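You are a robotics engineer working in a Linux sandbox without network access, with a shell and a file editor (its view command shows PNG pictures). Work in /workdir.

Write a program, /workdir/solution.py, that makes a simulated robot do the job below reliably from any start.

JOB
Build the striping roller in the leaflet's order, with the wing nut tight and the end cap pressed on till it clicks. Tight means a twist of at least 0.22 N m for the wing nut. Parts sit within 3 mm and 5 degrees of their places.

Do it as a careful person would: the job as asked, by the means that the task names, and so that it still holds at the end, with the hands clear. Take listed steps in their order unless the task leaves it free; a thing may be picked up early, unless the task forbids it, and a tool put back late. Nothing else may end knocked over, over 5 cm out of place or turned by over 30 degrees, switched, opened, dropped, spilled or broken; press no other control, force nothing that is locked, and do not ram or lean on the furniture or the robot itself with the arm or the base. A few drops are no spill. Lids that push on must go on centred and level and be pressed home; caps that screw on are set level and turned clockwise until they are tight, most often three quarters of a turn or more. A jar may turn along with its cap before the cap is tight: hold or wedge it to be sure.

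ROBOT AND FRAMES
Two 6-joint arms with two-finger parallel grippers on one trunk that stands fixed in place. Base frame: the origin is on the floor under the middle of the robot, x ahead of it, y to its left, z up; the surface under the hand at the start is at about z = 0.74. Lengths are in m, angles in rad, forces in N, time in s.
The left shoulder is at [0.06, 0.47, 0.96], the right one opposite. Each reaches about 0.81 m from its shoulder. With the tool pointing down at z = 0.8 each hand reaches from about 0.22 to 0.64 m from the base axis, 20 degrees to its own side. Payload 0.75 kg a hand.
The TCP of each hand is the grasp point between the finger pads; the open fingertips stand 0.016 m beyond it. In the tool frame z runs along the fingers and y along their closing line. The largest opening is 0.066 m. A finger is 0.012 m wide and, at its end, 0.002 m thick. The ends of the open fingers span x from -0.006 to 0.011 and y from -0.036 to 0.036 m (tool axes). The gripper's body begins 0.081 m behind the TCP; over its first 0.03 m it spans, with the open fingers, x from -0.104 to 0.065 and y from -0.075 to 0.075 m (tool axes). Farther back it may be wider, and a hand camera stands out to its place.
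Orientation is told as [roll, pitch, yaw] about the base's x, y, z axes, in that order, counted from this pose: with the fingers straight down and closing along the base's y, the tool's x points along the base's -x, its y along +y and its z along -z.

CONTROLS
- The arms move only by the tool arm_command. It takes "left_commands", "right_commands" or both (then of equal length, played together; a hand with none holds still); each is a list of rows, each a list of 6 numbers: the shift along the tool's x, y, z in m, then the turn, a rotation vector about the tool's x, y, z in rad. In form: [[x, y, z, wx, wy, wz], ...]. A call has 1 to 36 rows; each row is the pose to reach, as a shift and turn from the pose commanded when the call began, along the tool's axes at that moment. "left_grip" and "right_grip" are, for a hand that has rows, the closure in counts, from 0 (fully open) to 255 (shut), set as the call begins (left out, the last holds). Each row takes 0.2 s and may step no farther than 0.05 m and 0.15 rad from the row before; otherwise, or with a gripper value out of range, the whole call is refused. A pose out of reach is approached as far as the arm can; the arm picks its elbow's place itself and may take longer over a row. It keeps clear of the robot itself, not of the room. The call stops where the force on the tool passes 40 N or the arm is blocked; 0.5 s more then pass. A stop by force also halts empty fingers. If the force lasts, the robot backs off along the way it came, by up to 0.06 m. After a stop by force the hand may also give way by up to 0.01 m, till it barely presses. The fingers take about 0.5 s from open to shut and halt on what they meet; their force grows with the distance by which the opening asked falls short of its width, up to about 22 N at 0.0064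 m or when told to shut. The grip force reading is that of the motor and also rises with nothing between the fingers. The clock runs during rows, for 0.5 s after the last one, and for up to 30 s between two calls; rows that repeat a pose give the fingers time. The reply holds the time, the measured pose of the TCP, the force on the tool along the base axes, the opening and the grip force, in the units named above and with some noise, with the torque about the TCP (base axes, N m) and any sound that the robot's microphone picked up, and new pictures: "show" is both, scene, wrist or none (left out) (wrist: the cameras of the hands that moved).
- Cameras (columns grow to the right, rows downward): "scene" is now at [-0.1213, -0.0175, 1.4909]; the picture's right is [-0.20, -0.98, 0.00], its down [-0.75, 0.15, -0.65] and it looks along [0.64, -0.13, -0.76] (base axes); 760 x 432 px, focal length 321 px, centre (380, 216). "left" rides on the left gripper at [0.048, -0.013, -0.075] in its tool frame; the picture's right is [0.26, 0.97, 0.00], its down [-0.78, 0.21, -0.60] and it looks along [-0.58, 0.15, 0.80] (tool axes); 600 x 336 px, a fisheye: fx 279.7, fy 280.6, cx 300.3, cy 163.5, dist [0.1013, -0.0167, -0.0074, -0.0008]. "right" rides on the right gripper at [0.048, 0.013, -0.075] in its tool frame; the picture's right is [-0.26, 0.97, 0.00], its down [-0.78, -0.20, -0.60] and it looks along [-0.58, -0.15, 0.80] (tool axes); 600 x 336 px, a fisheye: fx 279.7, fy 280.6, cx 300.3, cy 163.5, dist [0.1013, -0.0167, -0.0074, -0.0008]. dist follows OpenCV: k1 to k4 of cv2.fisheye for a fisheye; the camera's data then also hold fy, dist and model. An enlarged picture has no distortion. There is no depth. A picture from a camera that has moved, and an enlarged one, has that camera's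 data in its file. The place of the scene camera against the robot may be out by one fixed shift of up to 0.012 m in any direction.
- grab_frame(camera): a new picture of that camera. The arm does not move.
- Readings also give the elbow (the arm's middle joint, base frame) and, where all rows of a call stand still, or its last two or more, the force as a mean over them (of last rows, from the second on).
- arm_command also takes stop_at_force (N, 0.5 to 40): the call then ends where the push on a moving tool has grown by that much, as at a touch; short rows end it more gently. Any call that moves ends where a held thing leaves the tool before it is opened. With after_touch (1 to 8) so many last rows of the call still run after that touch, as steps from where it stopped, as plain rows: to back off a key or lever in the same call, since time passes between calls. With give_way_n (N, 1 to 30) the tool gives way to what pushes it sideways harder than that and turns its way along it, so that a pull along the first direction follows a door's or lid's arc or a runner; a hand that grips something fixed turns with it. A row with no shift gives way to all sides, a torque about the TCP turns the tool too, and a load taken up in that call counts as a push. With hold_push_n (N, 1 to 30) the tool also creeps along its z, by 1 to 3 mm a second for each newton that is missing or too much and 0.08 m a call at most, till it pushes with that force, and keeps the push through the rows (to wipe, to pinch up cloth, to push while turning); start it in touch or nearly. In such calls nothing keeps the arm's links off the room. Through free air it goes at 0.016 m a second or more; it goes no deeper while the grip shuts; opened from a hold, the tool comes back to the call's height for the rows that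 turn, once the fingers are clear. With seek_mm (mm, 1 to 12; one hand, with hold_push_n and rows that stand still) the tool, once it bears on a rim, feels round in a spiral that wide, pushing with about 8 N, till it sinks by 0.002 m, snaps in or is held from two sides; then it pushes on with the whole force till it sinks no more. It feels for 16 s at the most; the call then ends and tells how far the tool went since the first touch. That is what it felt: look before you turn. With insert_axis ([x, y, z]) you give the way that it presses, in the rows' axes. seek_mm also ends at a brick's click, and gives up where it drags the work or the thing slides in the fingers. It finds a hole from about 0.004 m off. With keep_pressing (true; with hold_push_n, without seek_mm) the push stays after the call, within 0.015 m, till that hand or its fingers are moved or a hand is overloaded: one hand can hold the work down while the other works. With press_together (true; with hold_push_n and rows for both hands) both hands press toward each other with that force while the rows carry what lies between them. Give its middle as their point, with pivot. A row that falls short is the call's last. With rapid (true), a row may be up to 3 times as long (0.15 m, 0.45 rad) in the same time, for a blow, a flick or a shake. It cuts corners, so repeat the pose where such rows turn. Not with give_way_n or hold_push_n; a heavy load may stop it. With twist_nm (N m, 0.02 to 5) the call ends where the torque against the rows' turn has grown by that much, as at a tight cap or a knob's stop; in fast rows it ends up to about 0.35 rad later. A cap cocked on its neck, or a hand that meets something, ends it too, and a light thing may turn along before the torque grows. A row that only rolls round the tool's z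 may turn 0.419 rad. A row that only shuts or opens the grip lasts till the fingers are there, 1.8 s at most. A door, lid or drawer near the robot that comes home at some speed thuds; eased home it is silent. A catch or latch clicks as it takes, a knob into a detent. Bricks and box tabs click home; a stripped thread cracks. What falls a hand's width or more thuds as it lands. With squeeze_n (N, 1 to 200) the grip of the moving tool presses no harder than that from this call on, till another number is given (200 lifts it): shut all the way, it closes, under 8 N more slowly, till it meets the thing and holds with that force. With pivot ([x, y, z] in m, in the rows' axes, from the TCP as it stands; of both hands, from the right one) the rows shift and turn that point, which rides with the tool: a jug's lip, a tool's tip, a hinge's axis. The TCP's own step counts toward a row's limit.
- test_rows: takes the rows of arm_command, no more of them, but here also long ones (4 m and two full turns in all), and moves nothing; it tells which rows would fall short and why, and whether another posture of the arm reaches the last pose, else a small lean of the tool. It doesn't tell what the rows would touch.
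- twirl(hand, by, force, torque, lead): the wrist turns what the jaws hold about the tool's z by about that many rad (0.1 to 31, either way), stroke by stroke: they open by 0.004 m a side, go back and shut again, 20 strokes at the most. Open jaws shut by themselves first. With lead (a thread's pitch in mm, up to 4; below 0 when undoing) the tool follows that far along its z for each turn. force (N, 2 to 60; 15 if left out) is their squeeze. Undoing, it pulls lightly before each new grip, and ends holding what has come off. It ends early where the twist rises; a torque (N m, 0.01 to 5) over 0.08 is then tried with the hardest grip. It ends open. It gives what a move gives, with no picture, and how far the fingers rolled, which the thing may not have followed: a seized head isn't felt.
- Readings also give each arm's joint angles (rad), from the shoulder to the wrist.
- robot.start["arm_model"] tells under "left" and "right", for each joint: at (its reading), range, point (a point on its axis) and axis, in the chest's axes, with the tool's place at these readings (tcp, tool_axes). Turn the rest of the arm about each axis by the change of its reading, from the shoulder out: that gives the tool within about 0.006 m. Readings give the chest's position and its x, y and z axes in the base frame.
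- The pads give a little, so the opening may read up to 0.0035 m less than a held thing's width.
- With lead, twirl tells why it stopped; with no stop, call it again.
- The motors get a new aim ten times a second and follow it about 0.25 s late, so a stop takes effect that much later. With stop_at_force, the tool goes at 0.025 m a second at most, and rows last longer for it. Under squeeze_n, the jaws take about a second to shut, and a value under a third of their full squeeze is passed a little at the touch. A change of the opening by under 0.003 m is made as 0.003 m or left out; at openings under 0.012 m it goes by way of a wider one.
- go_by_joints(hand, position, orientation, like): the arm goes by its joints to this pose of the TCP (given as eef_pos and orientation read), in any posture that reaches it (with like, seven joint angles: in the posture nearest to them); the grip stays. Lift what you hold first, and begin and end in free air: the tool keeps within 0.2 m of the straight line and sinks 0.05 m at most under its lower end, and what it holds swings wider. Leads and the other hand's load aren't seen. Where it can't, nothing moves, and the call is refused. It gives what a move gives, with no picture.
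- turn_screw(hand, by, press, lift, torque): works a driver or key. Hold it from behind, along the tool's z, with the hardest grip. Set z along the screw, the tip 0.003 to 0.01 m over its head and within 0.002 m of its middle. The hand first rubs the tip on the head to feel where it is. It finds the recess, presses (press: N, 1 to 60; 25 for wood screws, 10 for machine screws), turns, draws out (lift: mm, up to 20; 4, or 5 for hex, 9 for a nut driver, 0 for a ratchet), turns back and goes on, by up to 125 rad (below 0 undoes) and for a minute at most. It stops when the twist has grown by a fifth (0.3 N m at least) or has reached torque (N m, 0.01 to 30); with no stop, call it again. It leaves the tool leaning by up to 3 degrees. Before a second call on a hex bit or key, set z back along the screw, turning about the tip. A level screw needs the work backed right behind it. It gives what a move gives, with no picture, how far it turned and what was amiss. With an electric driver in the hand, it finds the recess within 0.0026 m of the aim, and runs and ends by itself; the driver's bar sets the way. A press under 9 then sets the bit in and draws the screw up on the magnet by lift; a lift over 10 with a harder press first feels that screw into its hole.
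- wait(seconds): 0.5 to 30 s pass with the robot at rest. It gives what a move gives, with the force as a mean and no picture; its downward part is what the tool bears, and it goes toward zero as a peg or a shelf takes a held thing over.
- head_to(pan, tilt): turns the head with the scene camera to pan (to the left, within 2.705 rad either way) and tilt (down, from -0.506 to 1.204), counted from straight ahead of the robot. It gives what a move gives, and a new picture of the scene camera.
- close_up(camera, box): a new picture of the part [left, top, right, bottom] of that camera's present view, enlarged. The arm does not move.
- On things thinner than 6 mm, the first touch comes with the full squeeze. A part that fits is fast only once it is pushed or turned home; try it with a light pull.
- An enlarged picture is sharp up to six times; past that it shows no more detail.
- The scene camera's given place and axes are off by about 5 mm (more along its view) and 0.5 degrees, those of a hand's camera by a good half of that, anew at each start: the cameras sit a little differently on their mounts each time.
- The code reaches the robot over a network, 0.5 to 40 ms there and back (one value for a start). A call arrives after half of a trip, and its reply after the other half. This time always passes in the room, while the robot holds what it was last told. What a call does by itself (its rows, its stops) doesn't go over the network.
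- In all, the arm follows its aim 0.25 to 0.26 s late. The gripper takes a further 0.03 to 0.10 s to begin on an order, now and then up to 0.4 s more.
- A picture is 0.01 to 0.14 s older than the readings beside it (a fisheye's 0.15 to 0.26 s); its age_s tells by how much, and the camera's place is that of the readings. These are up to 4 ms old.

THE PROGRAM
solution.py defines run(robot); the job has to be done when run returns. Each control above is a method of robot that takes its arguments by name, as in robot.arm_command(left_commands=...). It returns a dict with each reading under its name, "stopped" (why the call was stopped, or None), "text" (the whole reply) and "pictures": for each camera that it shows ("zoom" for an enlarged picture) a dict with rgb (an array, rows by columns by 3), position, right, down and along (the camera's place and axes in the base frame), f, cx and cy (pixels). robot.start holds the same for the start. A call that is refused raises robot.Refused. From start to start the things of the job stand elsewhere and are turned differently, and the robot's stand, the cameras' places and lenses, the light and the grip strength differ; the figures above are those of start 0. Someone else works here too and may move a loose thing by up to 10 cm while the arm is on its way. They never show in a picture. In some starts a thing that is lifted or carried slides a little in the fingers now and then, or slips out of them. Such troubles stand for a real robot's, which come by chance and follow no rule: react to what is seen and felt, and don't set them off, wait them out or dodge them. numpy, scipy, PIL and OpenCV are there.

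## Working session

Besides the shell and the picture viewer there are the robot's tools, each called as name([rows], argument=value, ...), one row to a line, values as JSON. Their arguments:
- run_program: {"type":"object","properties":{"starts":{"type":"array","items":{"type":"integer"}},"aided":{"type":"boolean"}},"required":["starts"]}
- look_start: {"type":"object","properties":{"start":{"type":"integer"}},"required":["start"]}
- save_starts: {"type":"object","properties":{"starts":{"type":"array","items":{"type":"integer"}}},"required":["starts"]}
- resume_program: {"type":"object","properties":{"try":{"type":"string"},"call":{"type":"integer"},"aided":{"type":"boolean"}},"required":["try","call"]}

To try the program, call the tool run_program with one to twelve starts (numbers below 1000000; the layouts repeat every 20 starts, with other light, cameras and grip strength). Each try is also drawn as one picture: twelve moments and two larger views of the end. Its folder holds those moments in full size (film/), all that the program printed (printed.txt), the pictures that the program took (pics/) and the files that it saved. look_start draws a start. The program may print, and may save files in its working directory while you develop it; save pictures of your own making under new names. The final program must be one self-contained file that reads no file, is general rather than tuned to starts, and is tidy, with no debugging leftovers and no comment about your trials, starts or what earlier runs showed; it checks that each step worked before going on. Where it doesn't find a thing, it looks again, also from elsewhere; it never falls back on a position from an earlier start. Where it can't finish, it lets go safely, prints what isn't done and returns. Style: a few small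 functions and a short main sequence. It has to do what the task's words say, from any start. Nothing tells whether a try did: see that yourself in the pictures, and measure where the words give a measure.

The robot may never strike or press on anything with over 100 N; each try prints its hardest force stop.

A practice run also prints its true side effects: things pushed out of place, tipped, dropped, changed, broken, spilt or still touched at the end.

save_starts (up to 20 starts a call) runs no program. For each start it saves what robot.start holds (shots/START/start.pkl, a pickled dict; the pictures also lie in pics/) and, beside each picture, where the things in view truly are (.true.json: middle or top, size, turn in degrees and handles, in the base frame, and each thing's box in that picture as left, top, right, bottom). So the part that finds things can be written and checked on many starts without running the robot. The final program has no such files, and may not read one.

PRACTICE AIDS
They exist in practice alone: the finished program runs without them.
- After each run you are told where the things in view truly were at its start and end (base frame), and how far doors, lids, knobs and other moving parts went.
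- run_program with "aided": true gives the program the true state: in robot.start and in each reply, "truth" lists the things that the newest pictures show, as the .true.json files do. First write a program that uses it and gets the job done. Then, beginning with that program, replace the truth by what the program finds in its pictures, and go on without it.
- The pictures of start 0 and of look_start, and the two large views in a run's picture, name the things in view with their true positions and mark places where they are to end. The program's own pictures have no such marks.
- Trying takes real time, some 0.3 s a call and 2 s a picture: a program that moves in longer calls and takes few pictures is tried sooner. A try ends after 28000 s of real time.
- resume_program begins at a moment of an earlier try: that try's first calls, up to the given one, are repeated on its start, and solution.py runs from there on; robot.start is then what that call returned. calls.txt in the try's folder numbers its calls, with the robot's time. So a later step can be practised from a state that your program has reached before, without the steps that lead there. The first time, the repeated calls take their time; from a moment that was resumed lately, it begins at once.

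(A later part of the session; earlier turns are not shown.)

run_program(starts=[0,1,2,3,4,5,6,7,8,9], aided=true)

```text
start 0: the program ran to its end; ended at 58 s after 50 calls; force stops 0; side effects: none; picture: runs/016_start0/film.png
truly, at the start (base frame, m): end disc middle [0.541, 0.181, 0.756], turned -135.0 degrees; narrow foam ring middle [0.658, 0.191, 0.757], turned -135.0 degrees; short spacer middle [0.59, 0.23, 0.756], turned -135.0 degrees; narrow foam ring middle [0.714, 0.248, 0.757], turned -135.0 degrees; long spacer middle [0.336, -0.025, 0.76], turned -135.0 degrees; wide foam ring middle [0.318, -0.148, 0.765], turned -135.0 degrees; long spacer middle [0.29, -0.071, 0.76], turned -135.0 degrees; narrow foam ring middle [0.375, -0.092, 0.757], turned -135.0 degrees; short spacer middle [0.636, 0.276, 0.756], turned -135.0 degrees; narrow foam ring middle [0.689, 0.329, 0.757], turned -135.0 degrees; end disc middle [0.385, 0.025, 0.756], turned -135.0 degrees; wing nut middle [0.488, 0.127, 0.76], turned -135.0 degrees; end cap middle [0.431, 0.071, 0.76], turned -135.0 degrees; roller frame middle [0.541, -0.102, 0.84], turned -135.0 degrees; roller parts board middle [0.544, 0.021, 0.789], turned -135.0 degrees
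truly, at the end (base frame, m): end disc middle [0.541, 0.181, 0.756], turned -135.0 degrees; narrow foam ring middle [0.658, 0.191, 0.757], turned -135.0 degrees; short spacer middle [0.59, 0.23, 0.756], turned -135.0 degrees; narrow foam ring middle [0.714, 0.248, 0.757], turned -135.0 degrees; long spacer middle [0.336, -0.025, 0.76], turned -135.0 degrees; wide foam ring middle [0.318, -0.148, 0.765], turned -135.0 degrees; long spacer middle [0.29, -0.071, 0.76], turned -135.0 degrees; narrow foam ring middle [0.375, -0.092, 0.757], turned -135.0 degrees; short spacer middle [0.636, 0.276, 0.756], turned -135.0 degrees; narrow foam ring middle [0.689, 0.329, 0.757], turned -135.0 degrees; end disc middle [0.385, 0.025, 0.756], turned -135.0 degrees; wing nut middle [0.488, 0.127, 0.76], turned -135.0 degrees; end cap middle [0.431, 0.071, 0.76], turned -135.0 degrees; roller frame middle [0.541, -0.102, 0.84], turned -135.0 degrees; roller parts board middle [0.544, 0.021, 0.789], turned -135.0 degrees; striping roller leaflet middle [0.938, -0.013, 0.873], turned -141.0 degrees

start 1: the program ran to its end; ended at 58 s after 50 calls; force stops 0; side effects: none; picture: runs/016_start1/film.png
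truly, at the start (base frame, m): end disc middle [0.541, 0.181, 0.756], turned -135.0 degrees; narrow foam ring middle [0.658, 0.191, 0.757], turned -135.0 degrees; short spacer middle [0.59, 0.23, 0.756], turned -135.0 degrees; narrow foam ring middle [0.714, 0.248, 0.757], turned -135.0 degrees; long spacer middle [0.336, -0.025, 0.76], turned -135.0 degrees; wide foam ring middle [0.318, -0.148, 0.765], turned -135.0 degrees; long spacer middle [0.29, -0.071, 0.76], turned -135.0 degrees; narrow foam ring middle [0.375, -0.092, 0.757], turned -135.0 degrees; short spacer middle [0.636, 0.276, 0.756], turned -135.0 degrees; narrow foam ring middle [0.689, 0.329, 0.757], turned -135.0 degrees; end disc middle [0.385, 0.025, 0.756], turned -135.0 degrees; wing nut middle [0.488, 0.127, 0.76], turned -135.0 degrees; end cap middle [0.431, 0.071, 0.76], turned -135.0 degrees; roller frame middle [0.541, -0.102, 0.84], turned -135.0 degrees; roller parts board middle [0.544, 0.021, 0.789], turned -135.0 degrees
truly, at the end (base frame, m): end disc middle [0.541, 0.181, 0.756], turned -135.0 degrees; narrow foam ring middle [0.658, 0.191, 0.757], turned -135.0 degrees; short spacer middle [0.59, 0.23, 0.756], turned -135.0 degrees; narrow foam ring middle [0.714, 0.248, 0.757], turned -135.0 degrees; long spacer middle [0.336, -0.025, 0.76], turned -135.0 degrees; wide foam ring middle [0.318, -0.148, 0.765], turned -135.0 degrees; long spacer middle [0.29, -0.071, 0.76], turned -135.0 degrees; narrow foam ring middle [0.375, -0.092, 0.757], turned -135.0 degrees; short spacer middle [0.636, 0.276, 0.756], turned -135.0 degrees; narrow foam ring middle [0.689, 0.329, 0.757], turned -135.0 degrees; end disc middle [0.385, 0.025, 0.756], turned -135.0 degrees; wing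 nut middle [0.488, 0.127, 0.76], turned -135.0 degrees; end cap middle [0.431, 0.071, 0.76], turned -135.0 degrees; roller frame middle [0.541, -0.102, 0.84], turned -135.0 degrees; roller parts board middle [0.544, 0.021, 0.789], turned -135.0 degrees

start 2: the program ran to its end; ended at 58 s after 50 calls; force stops 0; side effects: none; picture: runs/016_start2/film.png
truly, at the start (base frame, m): end disc middle [0.541, 0.18, 0.756], turned -135.0 degrees; narrow foam ring middle [0.658, 0.191, 0.757], turned -135.0 degrees; short spacer middle [0.59, 0.23, 0.756], turned -135.0 degrees; narrow foam ring middle [0.714, 0.247, 0.757], turned -135.0 degrees; long spacer middle [0.336, -0.025, 0.76], turned -135.0 degrees; wide foam ring middle [0.318, -0.148, 0.765], turned -135.0 degrees; long spacer middle [0.29, -0.071, 0.76], turned -135.0 degrees; narrow foam ring middle [0.375, -0.092, 0.757], turned -135.0 degrees; short spacer middle [0.636, 0.276, 0.756], turned -135.0 degrees; narrow foam ring middle [0.689, 0.329, 0.757], turned -135.0 degrees; end disc middle [0.385, 0.025, 0.756], turned -135.0 degrees; wing nut middle [0.488, 0.127, 0.76], turned -135.0 degrees; end cap middle [0.431, 0.071, 0.76], turned -135.0 degrees; roller frame middle [0.541, -0.103, 0.84], turned -135.0 degrees; roller parts board middle [0.544, 0.021, 0.789], turned -135.0 degrees
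truly, at the end (base frame, m): end disc middle [0.541, 0.18, 0.756], turned -135.0 degrees; narrow foam ring middle [0.658, 0.191, 0.757], turned -135.0 degrees; short spacer middle [0.59, 0.23, 0.756], turned -135.0 degrees; narrow foam ring middle [0.714, 0.247, 0.757], turned -135.0 degrees; long spacer middle [0.336, -0.025, 0.76], turned -135.0 degrees; wide foam ring middle [0.318, -0.148, 0.765], turned -135.0 degrees; long spacer middle [0.29, -0.071, 0.76], turned -135.0 degrees; narrow foam ring middle [0.375, -0.092, 0.757], turned -135.0 degrees; short spacer middle [0.636, 0.276, 0.756], turned -135.0 degrees; narrow foam ring middle [0.689, 0.329, 0.757], turned -135.0 degrees; end disc middle [0.385, 0.025, 0.756], turned -135.0 degrees; wing nut middle [0.488, 0.127, 0.76], turned -135.0 degrees; end cap middle [0.431, 0.071, 0.76], turned -135.0 degrees; roller frame middle [0.541, -0.103, 0.84], turned -135.0 degrees; roller parts board middle [0.544, 0.021, 0.789], turned -135.0 degrees; striping roller leaflet middle [0.959, -0.01, 0.873], turned -138.0 degrees

start 3: the program ran to its end; ended at 58 s after 50 calls; force stops 0; side effects: none; picture: runs/016_start3/film.png
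truly, at the start (base frame, m): end disc middle [0.541, 0.181, 0.756], turned -135.0 degrees; narrow foam ring middle [0.658, 0.191, 0.757], turned -135.0 degrees; short spacer middle [0.59, 0.23, 0.756], turned -135.0 degrees; narrow foam ring middle [0.714, 0.248, 0.757], turned -135.0 degrees; long spacer middle [0.336, -0.025, 0.76], turned -135.0 degrees; wide foam ring middle [0.318, -0.148, 0.765], turned -135.0 degrees; long spacer middle [0.29, -0.071, 0.76], turned -135.0 degrees; narrow foam ring middle [0.375, -0.092, 0.757], turned -135.0 degrees; short spacer middle [0.636, 0.276, 0.756], turned -135.0 degrees; narrow foam ring middle [0.689, 0.329, 0.757], turned -135.0 degrees; end disc middle [0.385, 0.025, 0.756], turned -135.0 degrees; wing nut middle [0.488, 0.127, 0.76], turned -135.0 degrees; end cap middle [0.431, 0.071, 0.76], turned -135.0 degrees; roller frame middle [0.541, -0.102, 0.84], turned -135.0 degrees; roller parts board middle [0.544, 0.021, 0.789], turned -135.0 degrees
truly, at the end (base frame, m): end disc middle [0.541, 0.181, 0.756], turned -135.0 degrees; narrow foam ring middle [0.658, 0.191, 0.757], turned -135.0 degrees; short spacer middle [0.59, 0.23, 0.756], turned -135.0 degrees; narrow foam ring middle [0.714, 0.248, 0.757], turned -135.0 degrees; long spacer middle [0.336, -0.025, 0.76], turned -135.0 degrees; wide foam ring middle [0.318, -0.148, 0.765], turned -135.0 degrees; long spacer middle [0.29, -0.071, 0.76], turned -135.0 degrees; narrow foam ring middle [0.375, -0.092, 0.757], turned -135.0 degrees; short spacer middle [0.636, 0.276, 0.756], turned -135.0 degrees; narrow foam ring middle [0.689, 0.329, 0.757], turned -135.0 degrees; end disc middle [0.385, 0.025, 0.756], turned -135.0 degrees; wing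 nut middle [0.488, 0.127, 0.76], turned -135.0 degrees; end cap middle [0.431, 0.071, 0.76], turned -135.0 degrees; roller frame middle [0.541, -0.102, 0.84], turned -135.0 degrees; roller parts board middle [0.544, 0.021, 0.789], turned -135.0 degrees; striping roller leaflet middle [0.94, -0.003, 0.873], turned -135.0 degrees

start 4: the program ran to its end; ended at 59 s after 50 calls; force stops 0; side effects: none; picture: runs/016_start4/film.png
truly, at the start (base frame, m): end disc middle [0.541, 0.181, 0.756], turned -135.0 degrees; narrow foam ring middle [0.658, 0.191, 0.757], turned -135.0 degrees; short spacer middle [0.59, 0.23, 0.756], turned -135.0 degrees; narrow foam ring middle [0.714, 0.248, 0.757], turned -135.0 degrees; long spacer middle [0.336, -0.025, 0.76], turned -135.0 degrees; wide foam ring middle [0.318, -0.148, 0.765], turned -135.0 degrees; long spacer middle [0.29, -0.071, 0.76], turned -135.0 degrees; narrow foam ring middle [0.375, -0.092, 0.757], turned -135.0 degrees; short spacer middle [0.636, 0.276, 0.756], turned -135.0 degrees; narrow foam ring middle [0.689, 0.329, 0.757], turned -135.0 degrees; end disc middle [0.385, 0.025, 0.756], turned -135.0 degrees; wing nut middle [0.488, 0.127, 0.76], turned -135.0 degrees; end cap middle [0.431, 0.071, 0.76], turned -135.0 degrees; roller frame middle [0.541, -0.102, 0.84], turned -135.0 degrees; roller parts board middle [0.544, 0.021, 0.789], turned -135.0 degrees
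truly, at the end (base frame, m): end disc middle [0.541, 0.181, 0.756], turned -135.0 degrees; narrow foam ring middle [0.658, 0.191, 0.757], turned -135.0 degrees; short spacer middle [0.59, 0.23, 0.756], turned -135.0 degrees; narrow foam ring middle [0.714, 0.248, 0.757], turned -135.0 degrees; long spacer middle [0.336, -0.025, 0.76], turned -135.0 degrees; wide foam ring middle [0.318, -0.148, 0.765], turned -135.0 degrees; long spacer middle [0.29, -0.071, 0.76], turned -135.0 degrees; narrow foam ring middle [0.375, -0.092, 0.757], turned -135.0 degrees; short spacer middle [0.636, 0.276, 0.756], turned -135.0 degrees; narrow foam ring middle [0.689, 0.329, 0.757], turned -135.0 degrees; end disc middle [0.385, 0.025, 0.756], turned -135.0 degrees; wing nut middle [0.488, 0.127, 0.76], turned -135.0 degrees; end cap middle [0.431, 0.071, 0.76], turned -135.0 degrees; roller frame middle [0.541, -0.102, 0.84], turned -135.0 degrees; roller parts board middle [0.544, 0.021, 0.789], turned -135.0 degrees

start 5: the program ran to its end; ended at 59 s after 50 calls; force stops 0; side effects: none; picture: runs/016_start5/film.png
truly, at the start (base frame, m): end disc middle [0.541, 0.181, 0.756], turned -135.0 degrees; narrow foam ring middle [0.658, 0.191, 0.757], turned -135.0 degrees; short spacer middle [0.59, 0.23, 0.756], turned -135.0 degrees; narrow foam ring middle [0.714, 0.248, 0.757], turned -135.0 degrees; long spacer middle [0.336, -0.025, 0.76], turned -135.0 degrees; wide foam ring middle [0.318, -0.148, 0.765], turned -135.0 degrees; long spacer middle [0.29, -0.071, 0.76], turned -135.0 degrees; narrow foam ring middle [0.375, -0.092, 0.757], turned -135.0 degrees; short spacer middle [0.636, 0.276, 0.756], turned -135.0 degrees;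 narrow foam ring middle [0.689, 0.329, 0.757], turned -135.0 degrees; end disc middle [0.385, 0.025, 0.756], turned -135.0 degrees; wing nut middle [0.488, 0.127, 0.76], turned -135.0 degrees; end cap middle [0.431, 0.071, 0.76], turned -135.0 degrees; roller frame middle [0.541, -0.102, 0.84], turned -135.0 degrees; roller parts board middle [0.544, 0.021, 0.789], turned -135.0 degrees
truly, at the end (base frame, m): end disc middle [0.541, 0.181, 0.756], turned -135.0 degrees; narrow foam ring middle [0.658, 0.191, 0.757], turned -135.0 degrees; short spacer middle [0.59, 0.23, 0.756], turned -135.0 degrees; narrow foam ring middle [0.714, 0.248, 0.757], turned -135.0 degrees; long spacer middle [0.336, -0.025, 0.76], turned -135.0 degrees; wide foam ring middle [0.318, -0.148, 0.765], turned -135.0 degrees; long spacer middle [0.29, -0.071, 0.76], turned -135.0 degrees; narrow foam ring middle [0.375, -0.092, 0.757], turned -135.0 degrees; short spacer middle [0.636, 0.276, 0.756], turned -135.0 degrees; narrow foam ring middle [0.689, 0.329, 0.757], turned -135.0 degrees; end disc middle [0.385, 0.025, 0.756], turned -135.0 degrees; wing nut middle [0.488, 0.127, 0.76], turned -135.0 degrees; end cap middle [0.431, 0.071, 0.76], turned -135.0 degrees; roller frame middle [0.541, -0.102, 0.84], turned -135.0 degrees; roller parts board middle [0.544, 0.021, 0.789], turned -135.0 degrees; striping roller leaflet middle [0.971, 0.036, 0.873], turned -139.0 degrees

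start 6: the program ran to its end; ended at 58 s after 50 calls; force stops 0; side effects: none; picture: runs/016_start6/film.png
truly, at the start (base frame, m): end disc middle [0.541, 0.18, 0.756], turned -135.0 degrees; narrow foam ring middle [0.658, 0.191, 0.757], turned -135.0 degrees; short spacer middle [0.59, 0.23, 0.756], turned -135.0 degrees; narrow foam ring middle [0.714, 0.247, 0.757], turned -135.0 degrees; long spacer middle [0.336, -0.025, 0.76], turned -135.0 degrees; wide foam ring middle [0.318, -0.148, 0.765], turned -135.0 degrees; long spacer middle [0.29, -0.071, 0.76], turned -135.0 degrees; narrow foam ring middle [0.375, -0.092, 0.757], turned -135.0 degrees; short spacer middle [0.636, 0.276, 0.756], turned -135.0 degrees; narrow foam ring middle [0.689, 0.329, 0.757], turned -135.0 degrees; end disc middle [0.385, 0.025, 0.756], turned -135.0 degrees; wing nut middle [0.488, 0.127, 0.76], turned -135.0 degrees; end cap middle [0.431, 0.071, 0.76], turned -135.0 degrees; roller frame middle [0.541, -0.103, 0.84], turned -135.0 degrees; roller parts board middle [0.544, 0.021, 0.789], turned -135.0 degrees
truly, at the end (base frame, m): end disc middle [0.541, 0.18, 0.756], turned -135.0 degrees; narrow foam ring middle [0.658, 0.191, 0.757], turned -135.0 degrees; short spacer middle [0.59, 0.23, 0.756], turned -135.0 degrees; narrow foam ring middle [0.714, 0.247, 0.757], turned -135.0 degrees; long spacer middle [0.336, -0.025, 0.76], turned -135.0 degrees; wide foam ring middle [0.318, -0.148, 0.765], turned -135.0 degrees; long spacer middle [0.29, -0.071, 0.76], turned -135.0 degrees; narrow foam ring middle [0.375, -0.092, 0.757], turned -135.0 degrees; short spacer middle [0.636, 0.276, 0.756], turned -135.0 degrees; narrow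 foam ring middle [0.689, 0.329, 0.757], turned -135.0 degrees; end disc middle [0.385, 0.025, 0.756], turned -135.0 degrees; wing nut middle [0.488, 0.127, 0.76], turned -135.0 degrees; end cap middle [0.431, 0.071, 0.76], turned -135.0 degrees; roller frame middle [0.541, -0.103, 0.84], turned -135.0 degrees; roller parts board middle [0.544, 0.021, 0.789], turned -135.0 degrees; striping roller leaflet middle [0.976, 0.002, 0.873], turned -142.0 degrees

start 7: the program ran to its end; ended at 59 s after 50 calls; force stops 0; side effects: none; picture: runs/016_start7/film.png
truly, at the start (base frame, m): end disc middle [0.541, 0.181, 0.756], turned -135.0 degrees; narrow foam ring middle [0.658, 0.191, 0.757], turned -135.0 degrees; short spacer middle [0.59, 0.23, 0.756], turned -135.0 degrees; narrow foam ring middle [0.714, 0.248, 0.757], turned -135.0 degrees; long spacer middle [0.336, -0.025, 0.76], turned -135.0 degrees; wide foam ring middle [0.318, -0.148, 0.765], turned -135.0 degrees; long spacer middle [0.29, -0.071, 0.76], turned -135.0 degrees; narrow foam ring middle [0.375, -0.092, 0.757], turned -135.0 degrees; short spacer middle [0.636, 0.276, 0.756], turned -135.0 degrees; narrow foam ring middle [0.689, 0.329, 0.757], turned -135.0 degrees; end disc middle [0.385, 0.025, 0.756], turned -135.0 degrees; wing nut middle [0.488, 0.127, 0.76], turned -135.0 degrees; end cap middle [0.431, 0.071, 0.76], turned -135.0 degrees; roller frame middle [0.541, -0.102, 0.84], turned -135.0 degrees; roller parts board middle [0.544, 0.021, 0.789], turned -135.0 degrees
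truly, at the end (base frame, m): end disc middle [0.541, 0.181, 0.756], turned -135.0 degrees; narrow foam ring middle [0.658, 0.191, 0.757], turned -135.0 degrees; short spacer middle [0.59, 0.23, 0.756], turned -135.0 degrees; narrow foam ring middle [0.714, 0.248, 0.757], turned -135.0 degrees; long spacer middle [0.336, -0.025, 0.76], turned -135.0 degrees; wide foam ring middle [0.318, -0.148, 0.765], turned -135.0 degrees; long spacer middle [0.29, -0.071, 0.76], turned -135.0 degrees; narrow foam ring middle [0.375, -0.092, 0.757], turned -135.0 degrees; short spacer middle [0.636, 0.276, 0.756], turned -135.0 degrees; narrow foam ring middle [0.689, 0.329, 0.757], turned -135.0 degrees; end disc middle [0.385, 0.025, 0.756], turned -135.0 degrees; wing nut middle [0.488, 0.127, 0.76], turned -135.0 degrees; end cap middle [0.431, 0.071, 0.76], turned -135.0 degrees; roller frame middle [0.541, -0.102, 0.84], turned -135.0 degrees; roller parts board middle [0.544, 0.021, 0.789], turned -135.0 degrees

start 8: the program ran to its end; ended at 59 s after 50 calls; force stops 0; side effects: none; picture: runs/016_start8/film.png
truly, at the start (base frame, m): end disc middle [0.541, 0.181, 0.756], turned -135.0 degrees; narrow foam ring middle [0.658, 0.191, 0.757], turned -135.0 degrees; short spacer middle [0.59, 0.23, 0.756], turned -135.0 degrees; narrow foam ring middle [0.714, 0.248, 0.757], turned -135.0 degrees; long spacer middle [0.336, -0.025, 0.76], turned -135.0 degrees; wide foam ring middle [0.318, -0.148, 0.765], turned -135.0 degrees; long spacer middle [0.29, -0.071, 0.76], turned -135.0 degrees; narrow foam ring middle [0.375, -0.092, 0.757], turned -135.0 degrees; short spacer middle [0.636, 0.276, 0.756], turned -135.0 degrees;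 narrow foam ring middle [0.689, 0.329, 0.757], turned -135.0 degrees; end disc middle [0.385, 0.025, 0.756], turned -135.0 degrees; wing nut middle [0.488, 0.127, 0.76], turned -135.0 degrees; end cap middle [0.431, 0.071, 0.76], turned -135.0 degrees; roller frame middle [0.541, -0.102, 0.84], turned -135.0 degrees; roller parts board middle [0.544, 0.021, 0.789], turned -135.0 degrees
truly, at the end (base frame, m): end disc middle [0.541, 0.181, 0.756], turned -135.0 degrees; narrow foam ring middle [0.658, 0.191, 0.757], turned -135.0 degrees; short spacer middle [0.59, 0.23, 0.756], turned -135.0 degrees; narrow foam ring middle [0.714, 0.248, 0.757], turned -135.0 degrees; long spacer middle [0.336, -0.025, 0.76], turned -135.0 degrees; wide foam ring middle [0.318, -0.148, 0.765], turned -135.0 degrees; long spacer middle [0.29, -0.071, 0.76], turned -135.0 degrees; narrow foam ring middle [0.375, -0.092, 0.757], turned -135.0 degrees; short spacer middle [0.636, 0.276, 0.756], turned -135.0 degrees; narrow foam ring middle [0.689, 0.329, 0.757], turned -135.0 degrees; end disc middle [0.385, 0.025, 0.756], turned -135.0 degrees; wing nut middle [0.488, 0.127, 0.76], turned -135.0 degrees; end cap middle [0.431, 0.071, 0.76], turned -135.0 degrees; roller frame middle [0.541, -0.102, 0.84], turned -135.0 degrees; roller parts board middle [0.544, 0.021, 0.789], turned -135.0 degrees; striping roller leaflet middle [0.944, -0.017, 0.873], turned -133.0 degrees

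start 9: the program ran to its end; ended at 59 s after 50 calls; force stops 0; side effects: none; picture: runs/016_start9/film.png
truly, at the start (base frame, m): end disc middle [0.541, 0.181, 0.756], turned -135.0 degrees; narrow foam ring middle [0.658, 0.191, 0.757], turned -135.0 degrees; short spacer middle [0.59, 0.23, 0.756], turned -135.0 degrees; narrow foam ring middle [0.714, 0.248, 0.757], turned -135.0 degrees; long spacer middle [0.336, -0.025, 0.76], turned -135.0 degrees; wide foam ring middle [0.318, -0.148, 0.765], turned -135.0 degrees; long spacer middle [0.29, -0.071, 0.76], turned -135.0 degrees; narrow foam ring middle [0.375, -0.092, 0.757], turned -135.0 degrees; short spacer middle [0.636, 0.276, 0.756], turned -135.0 degrees; narrow foam ring middle [0.689, 0.329, 0.757], turned -135.0 degrees; end disc middle [0.385, 0.025, 0.756], turned -135.0 degrees; wing nut middle [0.488, 0.127, 0.76], turned -135.0 degrees; end cap middle [0.431, 0.071, 0.76], turned -135.0 degrees; roller frame middle [0.541, -0.102, 0.84], turned -135.0 degrees; roller parts board middle [0.544, 0.021, 0.789], turned -135.0 degrees
truly, at the end (base frame, m): end disc middle [0.541, 0.181, 0.756], turned -135.0 degrees; narrow foam ring middle [0.658, 0.191, 0.757], turned -135.0 degrees; short spacer middle [0.59, 0.23, 0.756], turned -135.0 degrees; narrow foam ring middle [0.714, 0.248, 0.757], turned -135.0 degrees; long spacer middle [0.336, -0.025, 0.76], turned -135.0 degrees; wide foam ring middle [0.318, -0.148, 0.765], turned -135.0 degrees; long spacer middle [0.29, -0.071, 0.76], turned -135.0 degrees; narrow foam ring middle [0.375, -0.092, 0.757], turned -135.0 degrees; short spacer middle [0.636, 0.276, 0.756], turned -135.0 degrees; narrow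 foam ring middle [0.689, 0.329, 0.757], turned -135.0 degrees; end disc middle [0.385, 0.025, 0.756], turned -135.0 degrees; wing nut middle [0.488, 0.127, 0.76], turned -135.0 degrees; end cap middle [0.431, 0.071, 0.76], turned -135.0 degrees; roller frame middle [0.541, -0.102, 0.84], turned -135.0 degrees; roller parts board middle [0.544, 0.021, 0.789], turned -135.0 degrees
```

```bash
cd /workdir; python3 - <<'E'
import cv2,numpy as np
I=[cv2.resize(cv2.imread(f'runs/016_start{s}/scene2.png'),None,fx=0.6,fy=0.6,interpolation=cv2.INTER_AREA) for s in range(10)]
I+=[I[0]*0]*2
cv2.imwrite('v/a.png',np.vstack([np.hstack(I[i:i+4]) for i in (0,4,8)]))
N=['l_narrowfoam','l_shortspacer','l_enddisc','l_wingnut','r_widefoam','r_longspacer','r_enddisc','r_endcap','r_axle']
cv2.imwrite('v/b.png',np.vstack([np.hstack([cv2.resize(cv2.imread(f'runs/016_start{s}/{n}.png'),(200,200),interpolation=cv2.INTER_AREA) for n in N]) for s in (1,2,3,5,6,8,9)]))
E
```

```text
(no output)
```

View /workdir/v/a.png

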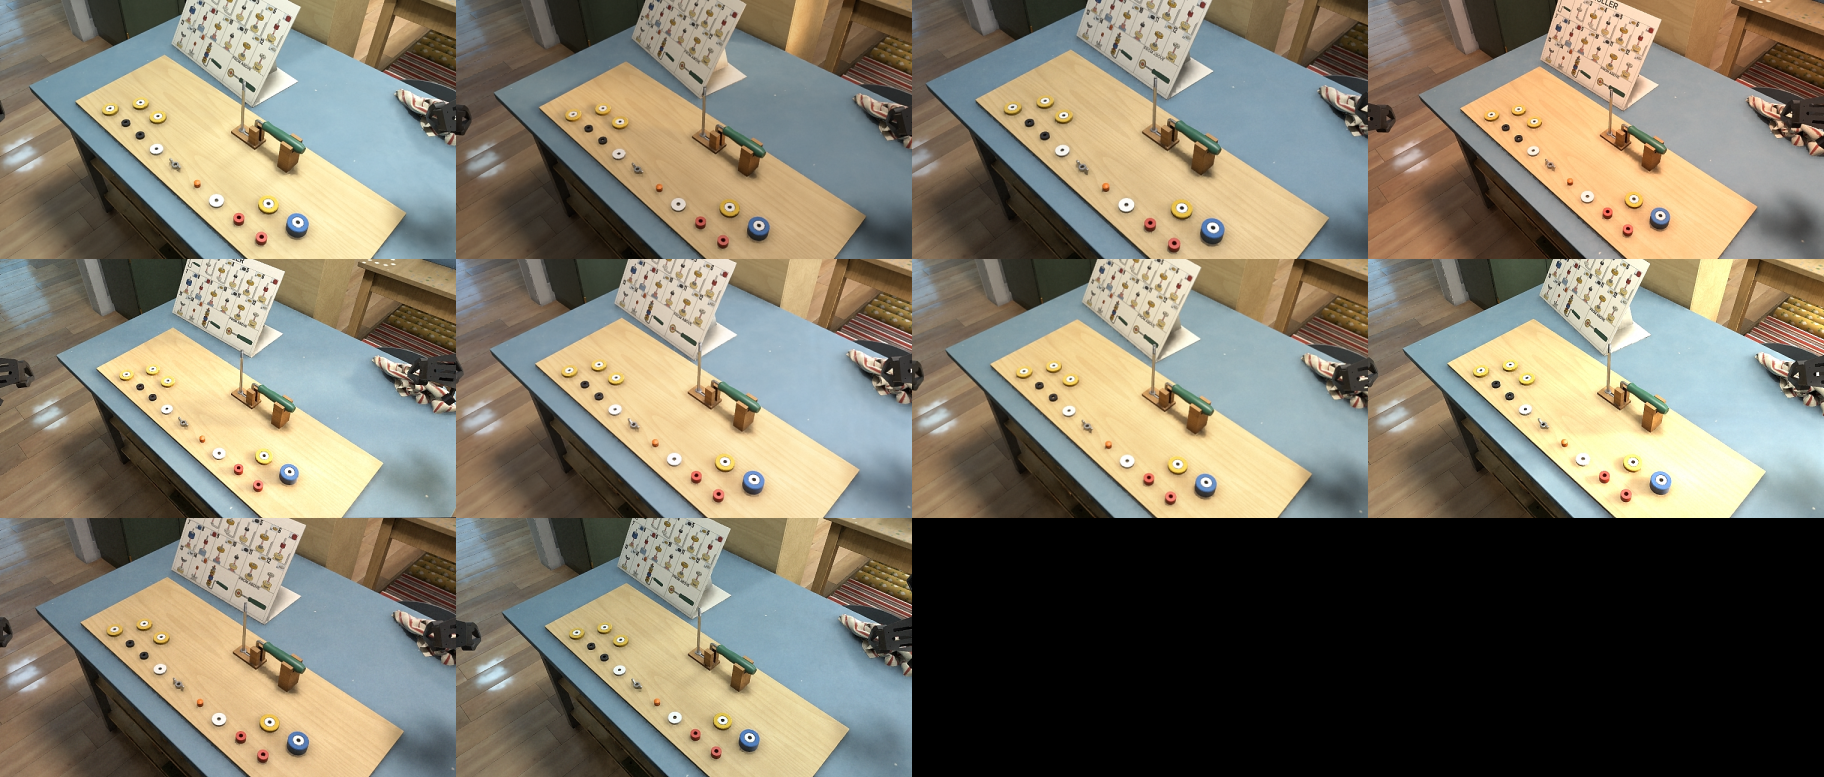

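View /workdir/v/b.png

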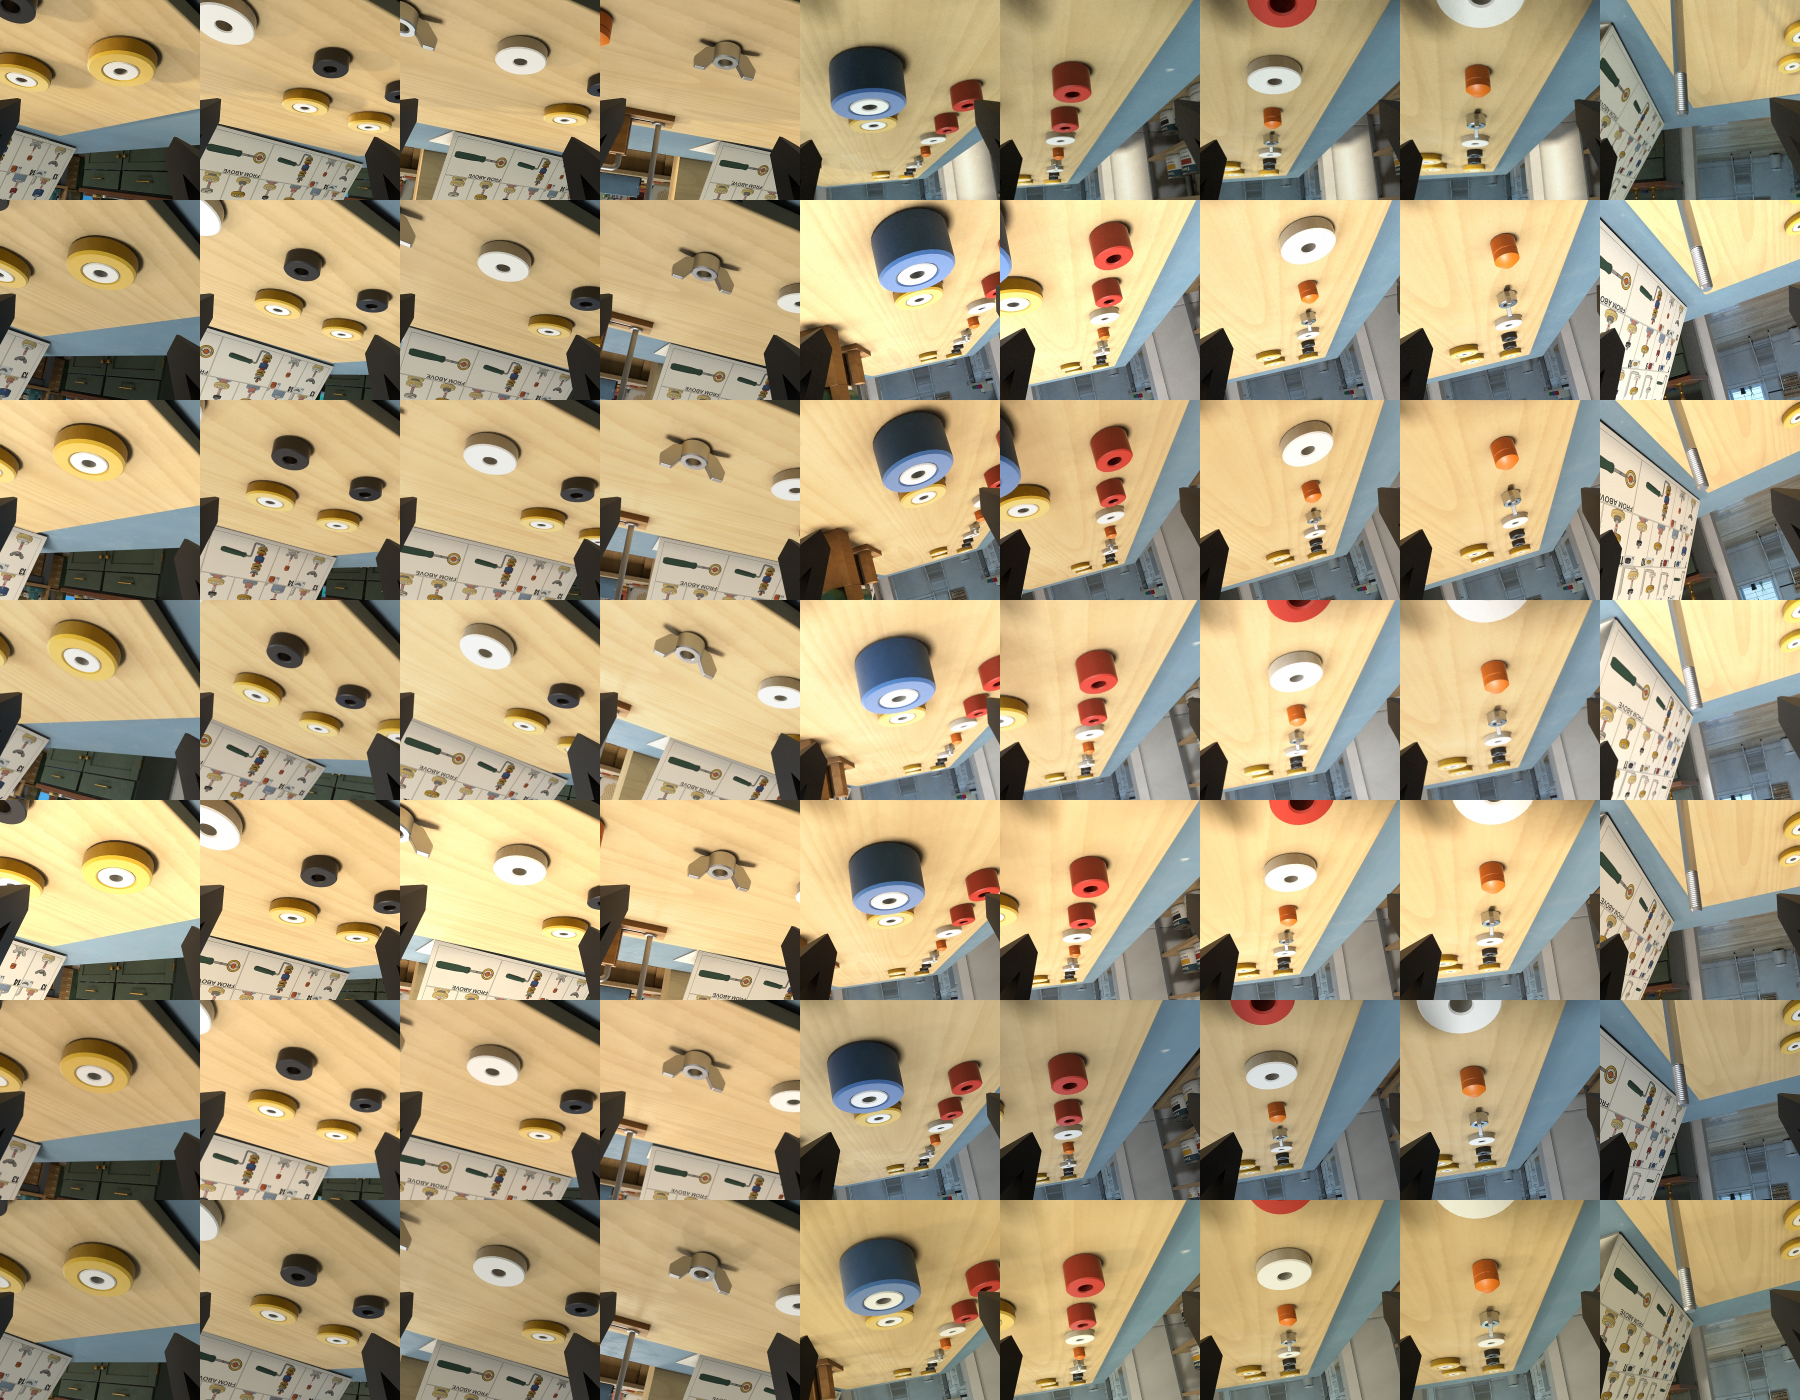

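```bash
cd /workdir; python3 - <<'E'
import cv2,numpy as np
def c(s,n,x,y,w=130): return cv2.resize(cv2.imread(f'runs/016_start{s}/{n}.png')[y-w:y+w,x-w:x+w],(560,560),interpolation=cv2.INTER_CUBIC)[::-1,::-1]
cv2.imwrite('v/a.png',np.vstack([np.hstack([c(3,'l_wingnut',285,175),c(3,'r_endcap',320,240,120),c(3,'r_widefoam',340,160,150)]),np.hstack([c(5,'l_narrowfoam',260,150),c(5,'r_longspacer',290,210,100),c(5,'r_axle',270,250,110)])]))
E
```

```text
(no output)
```

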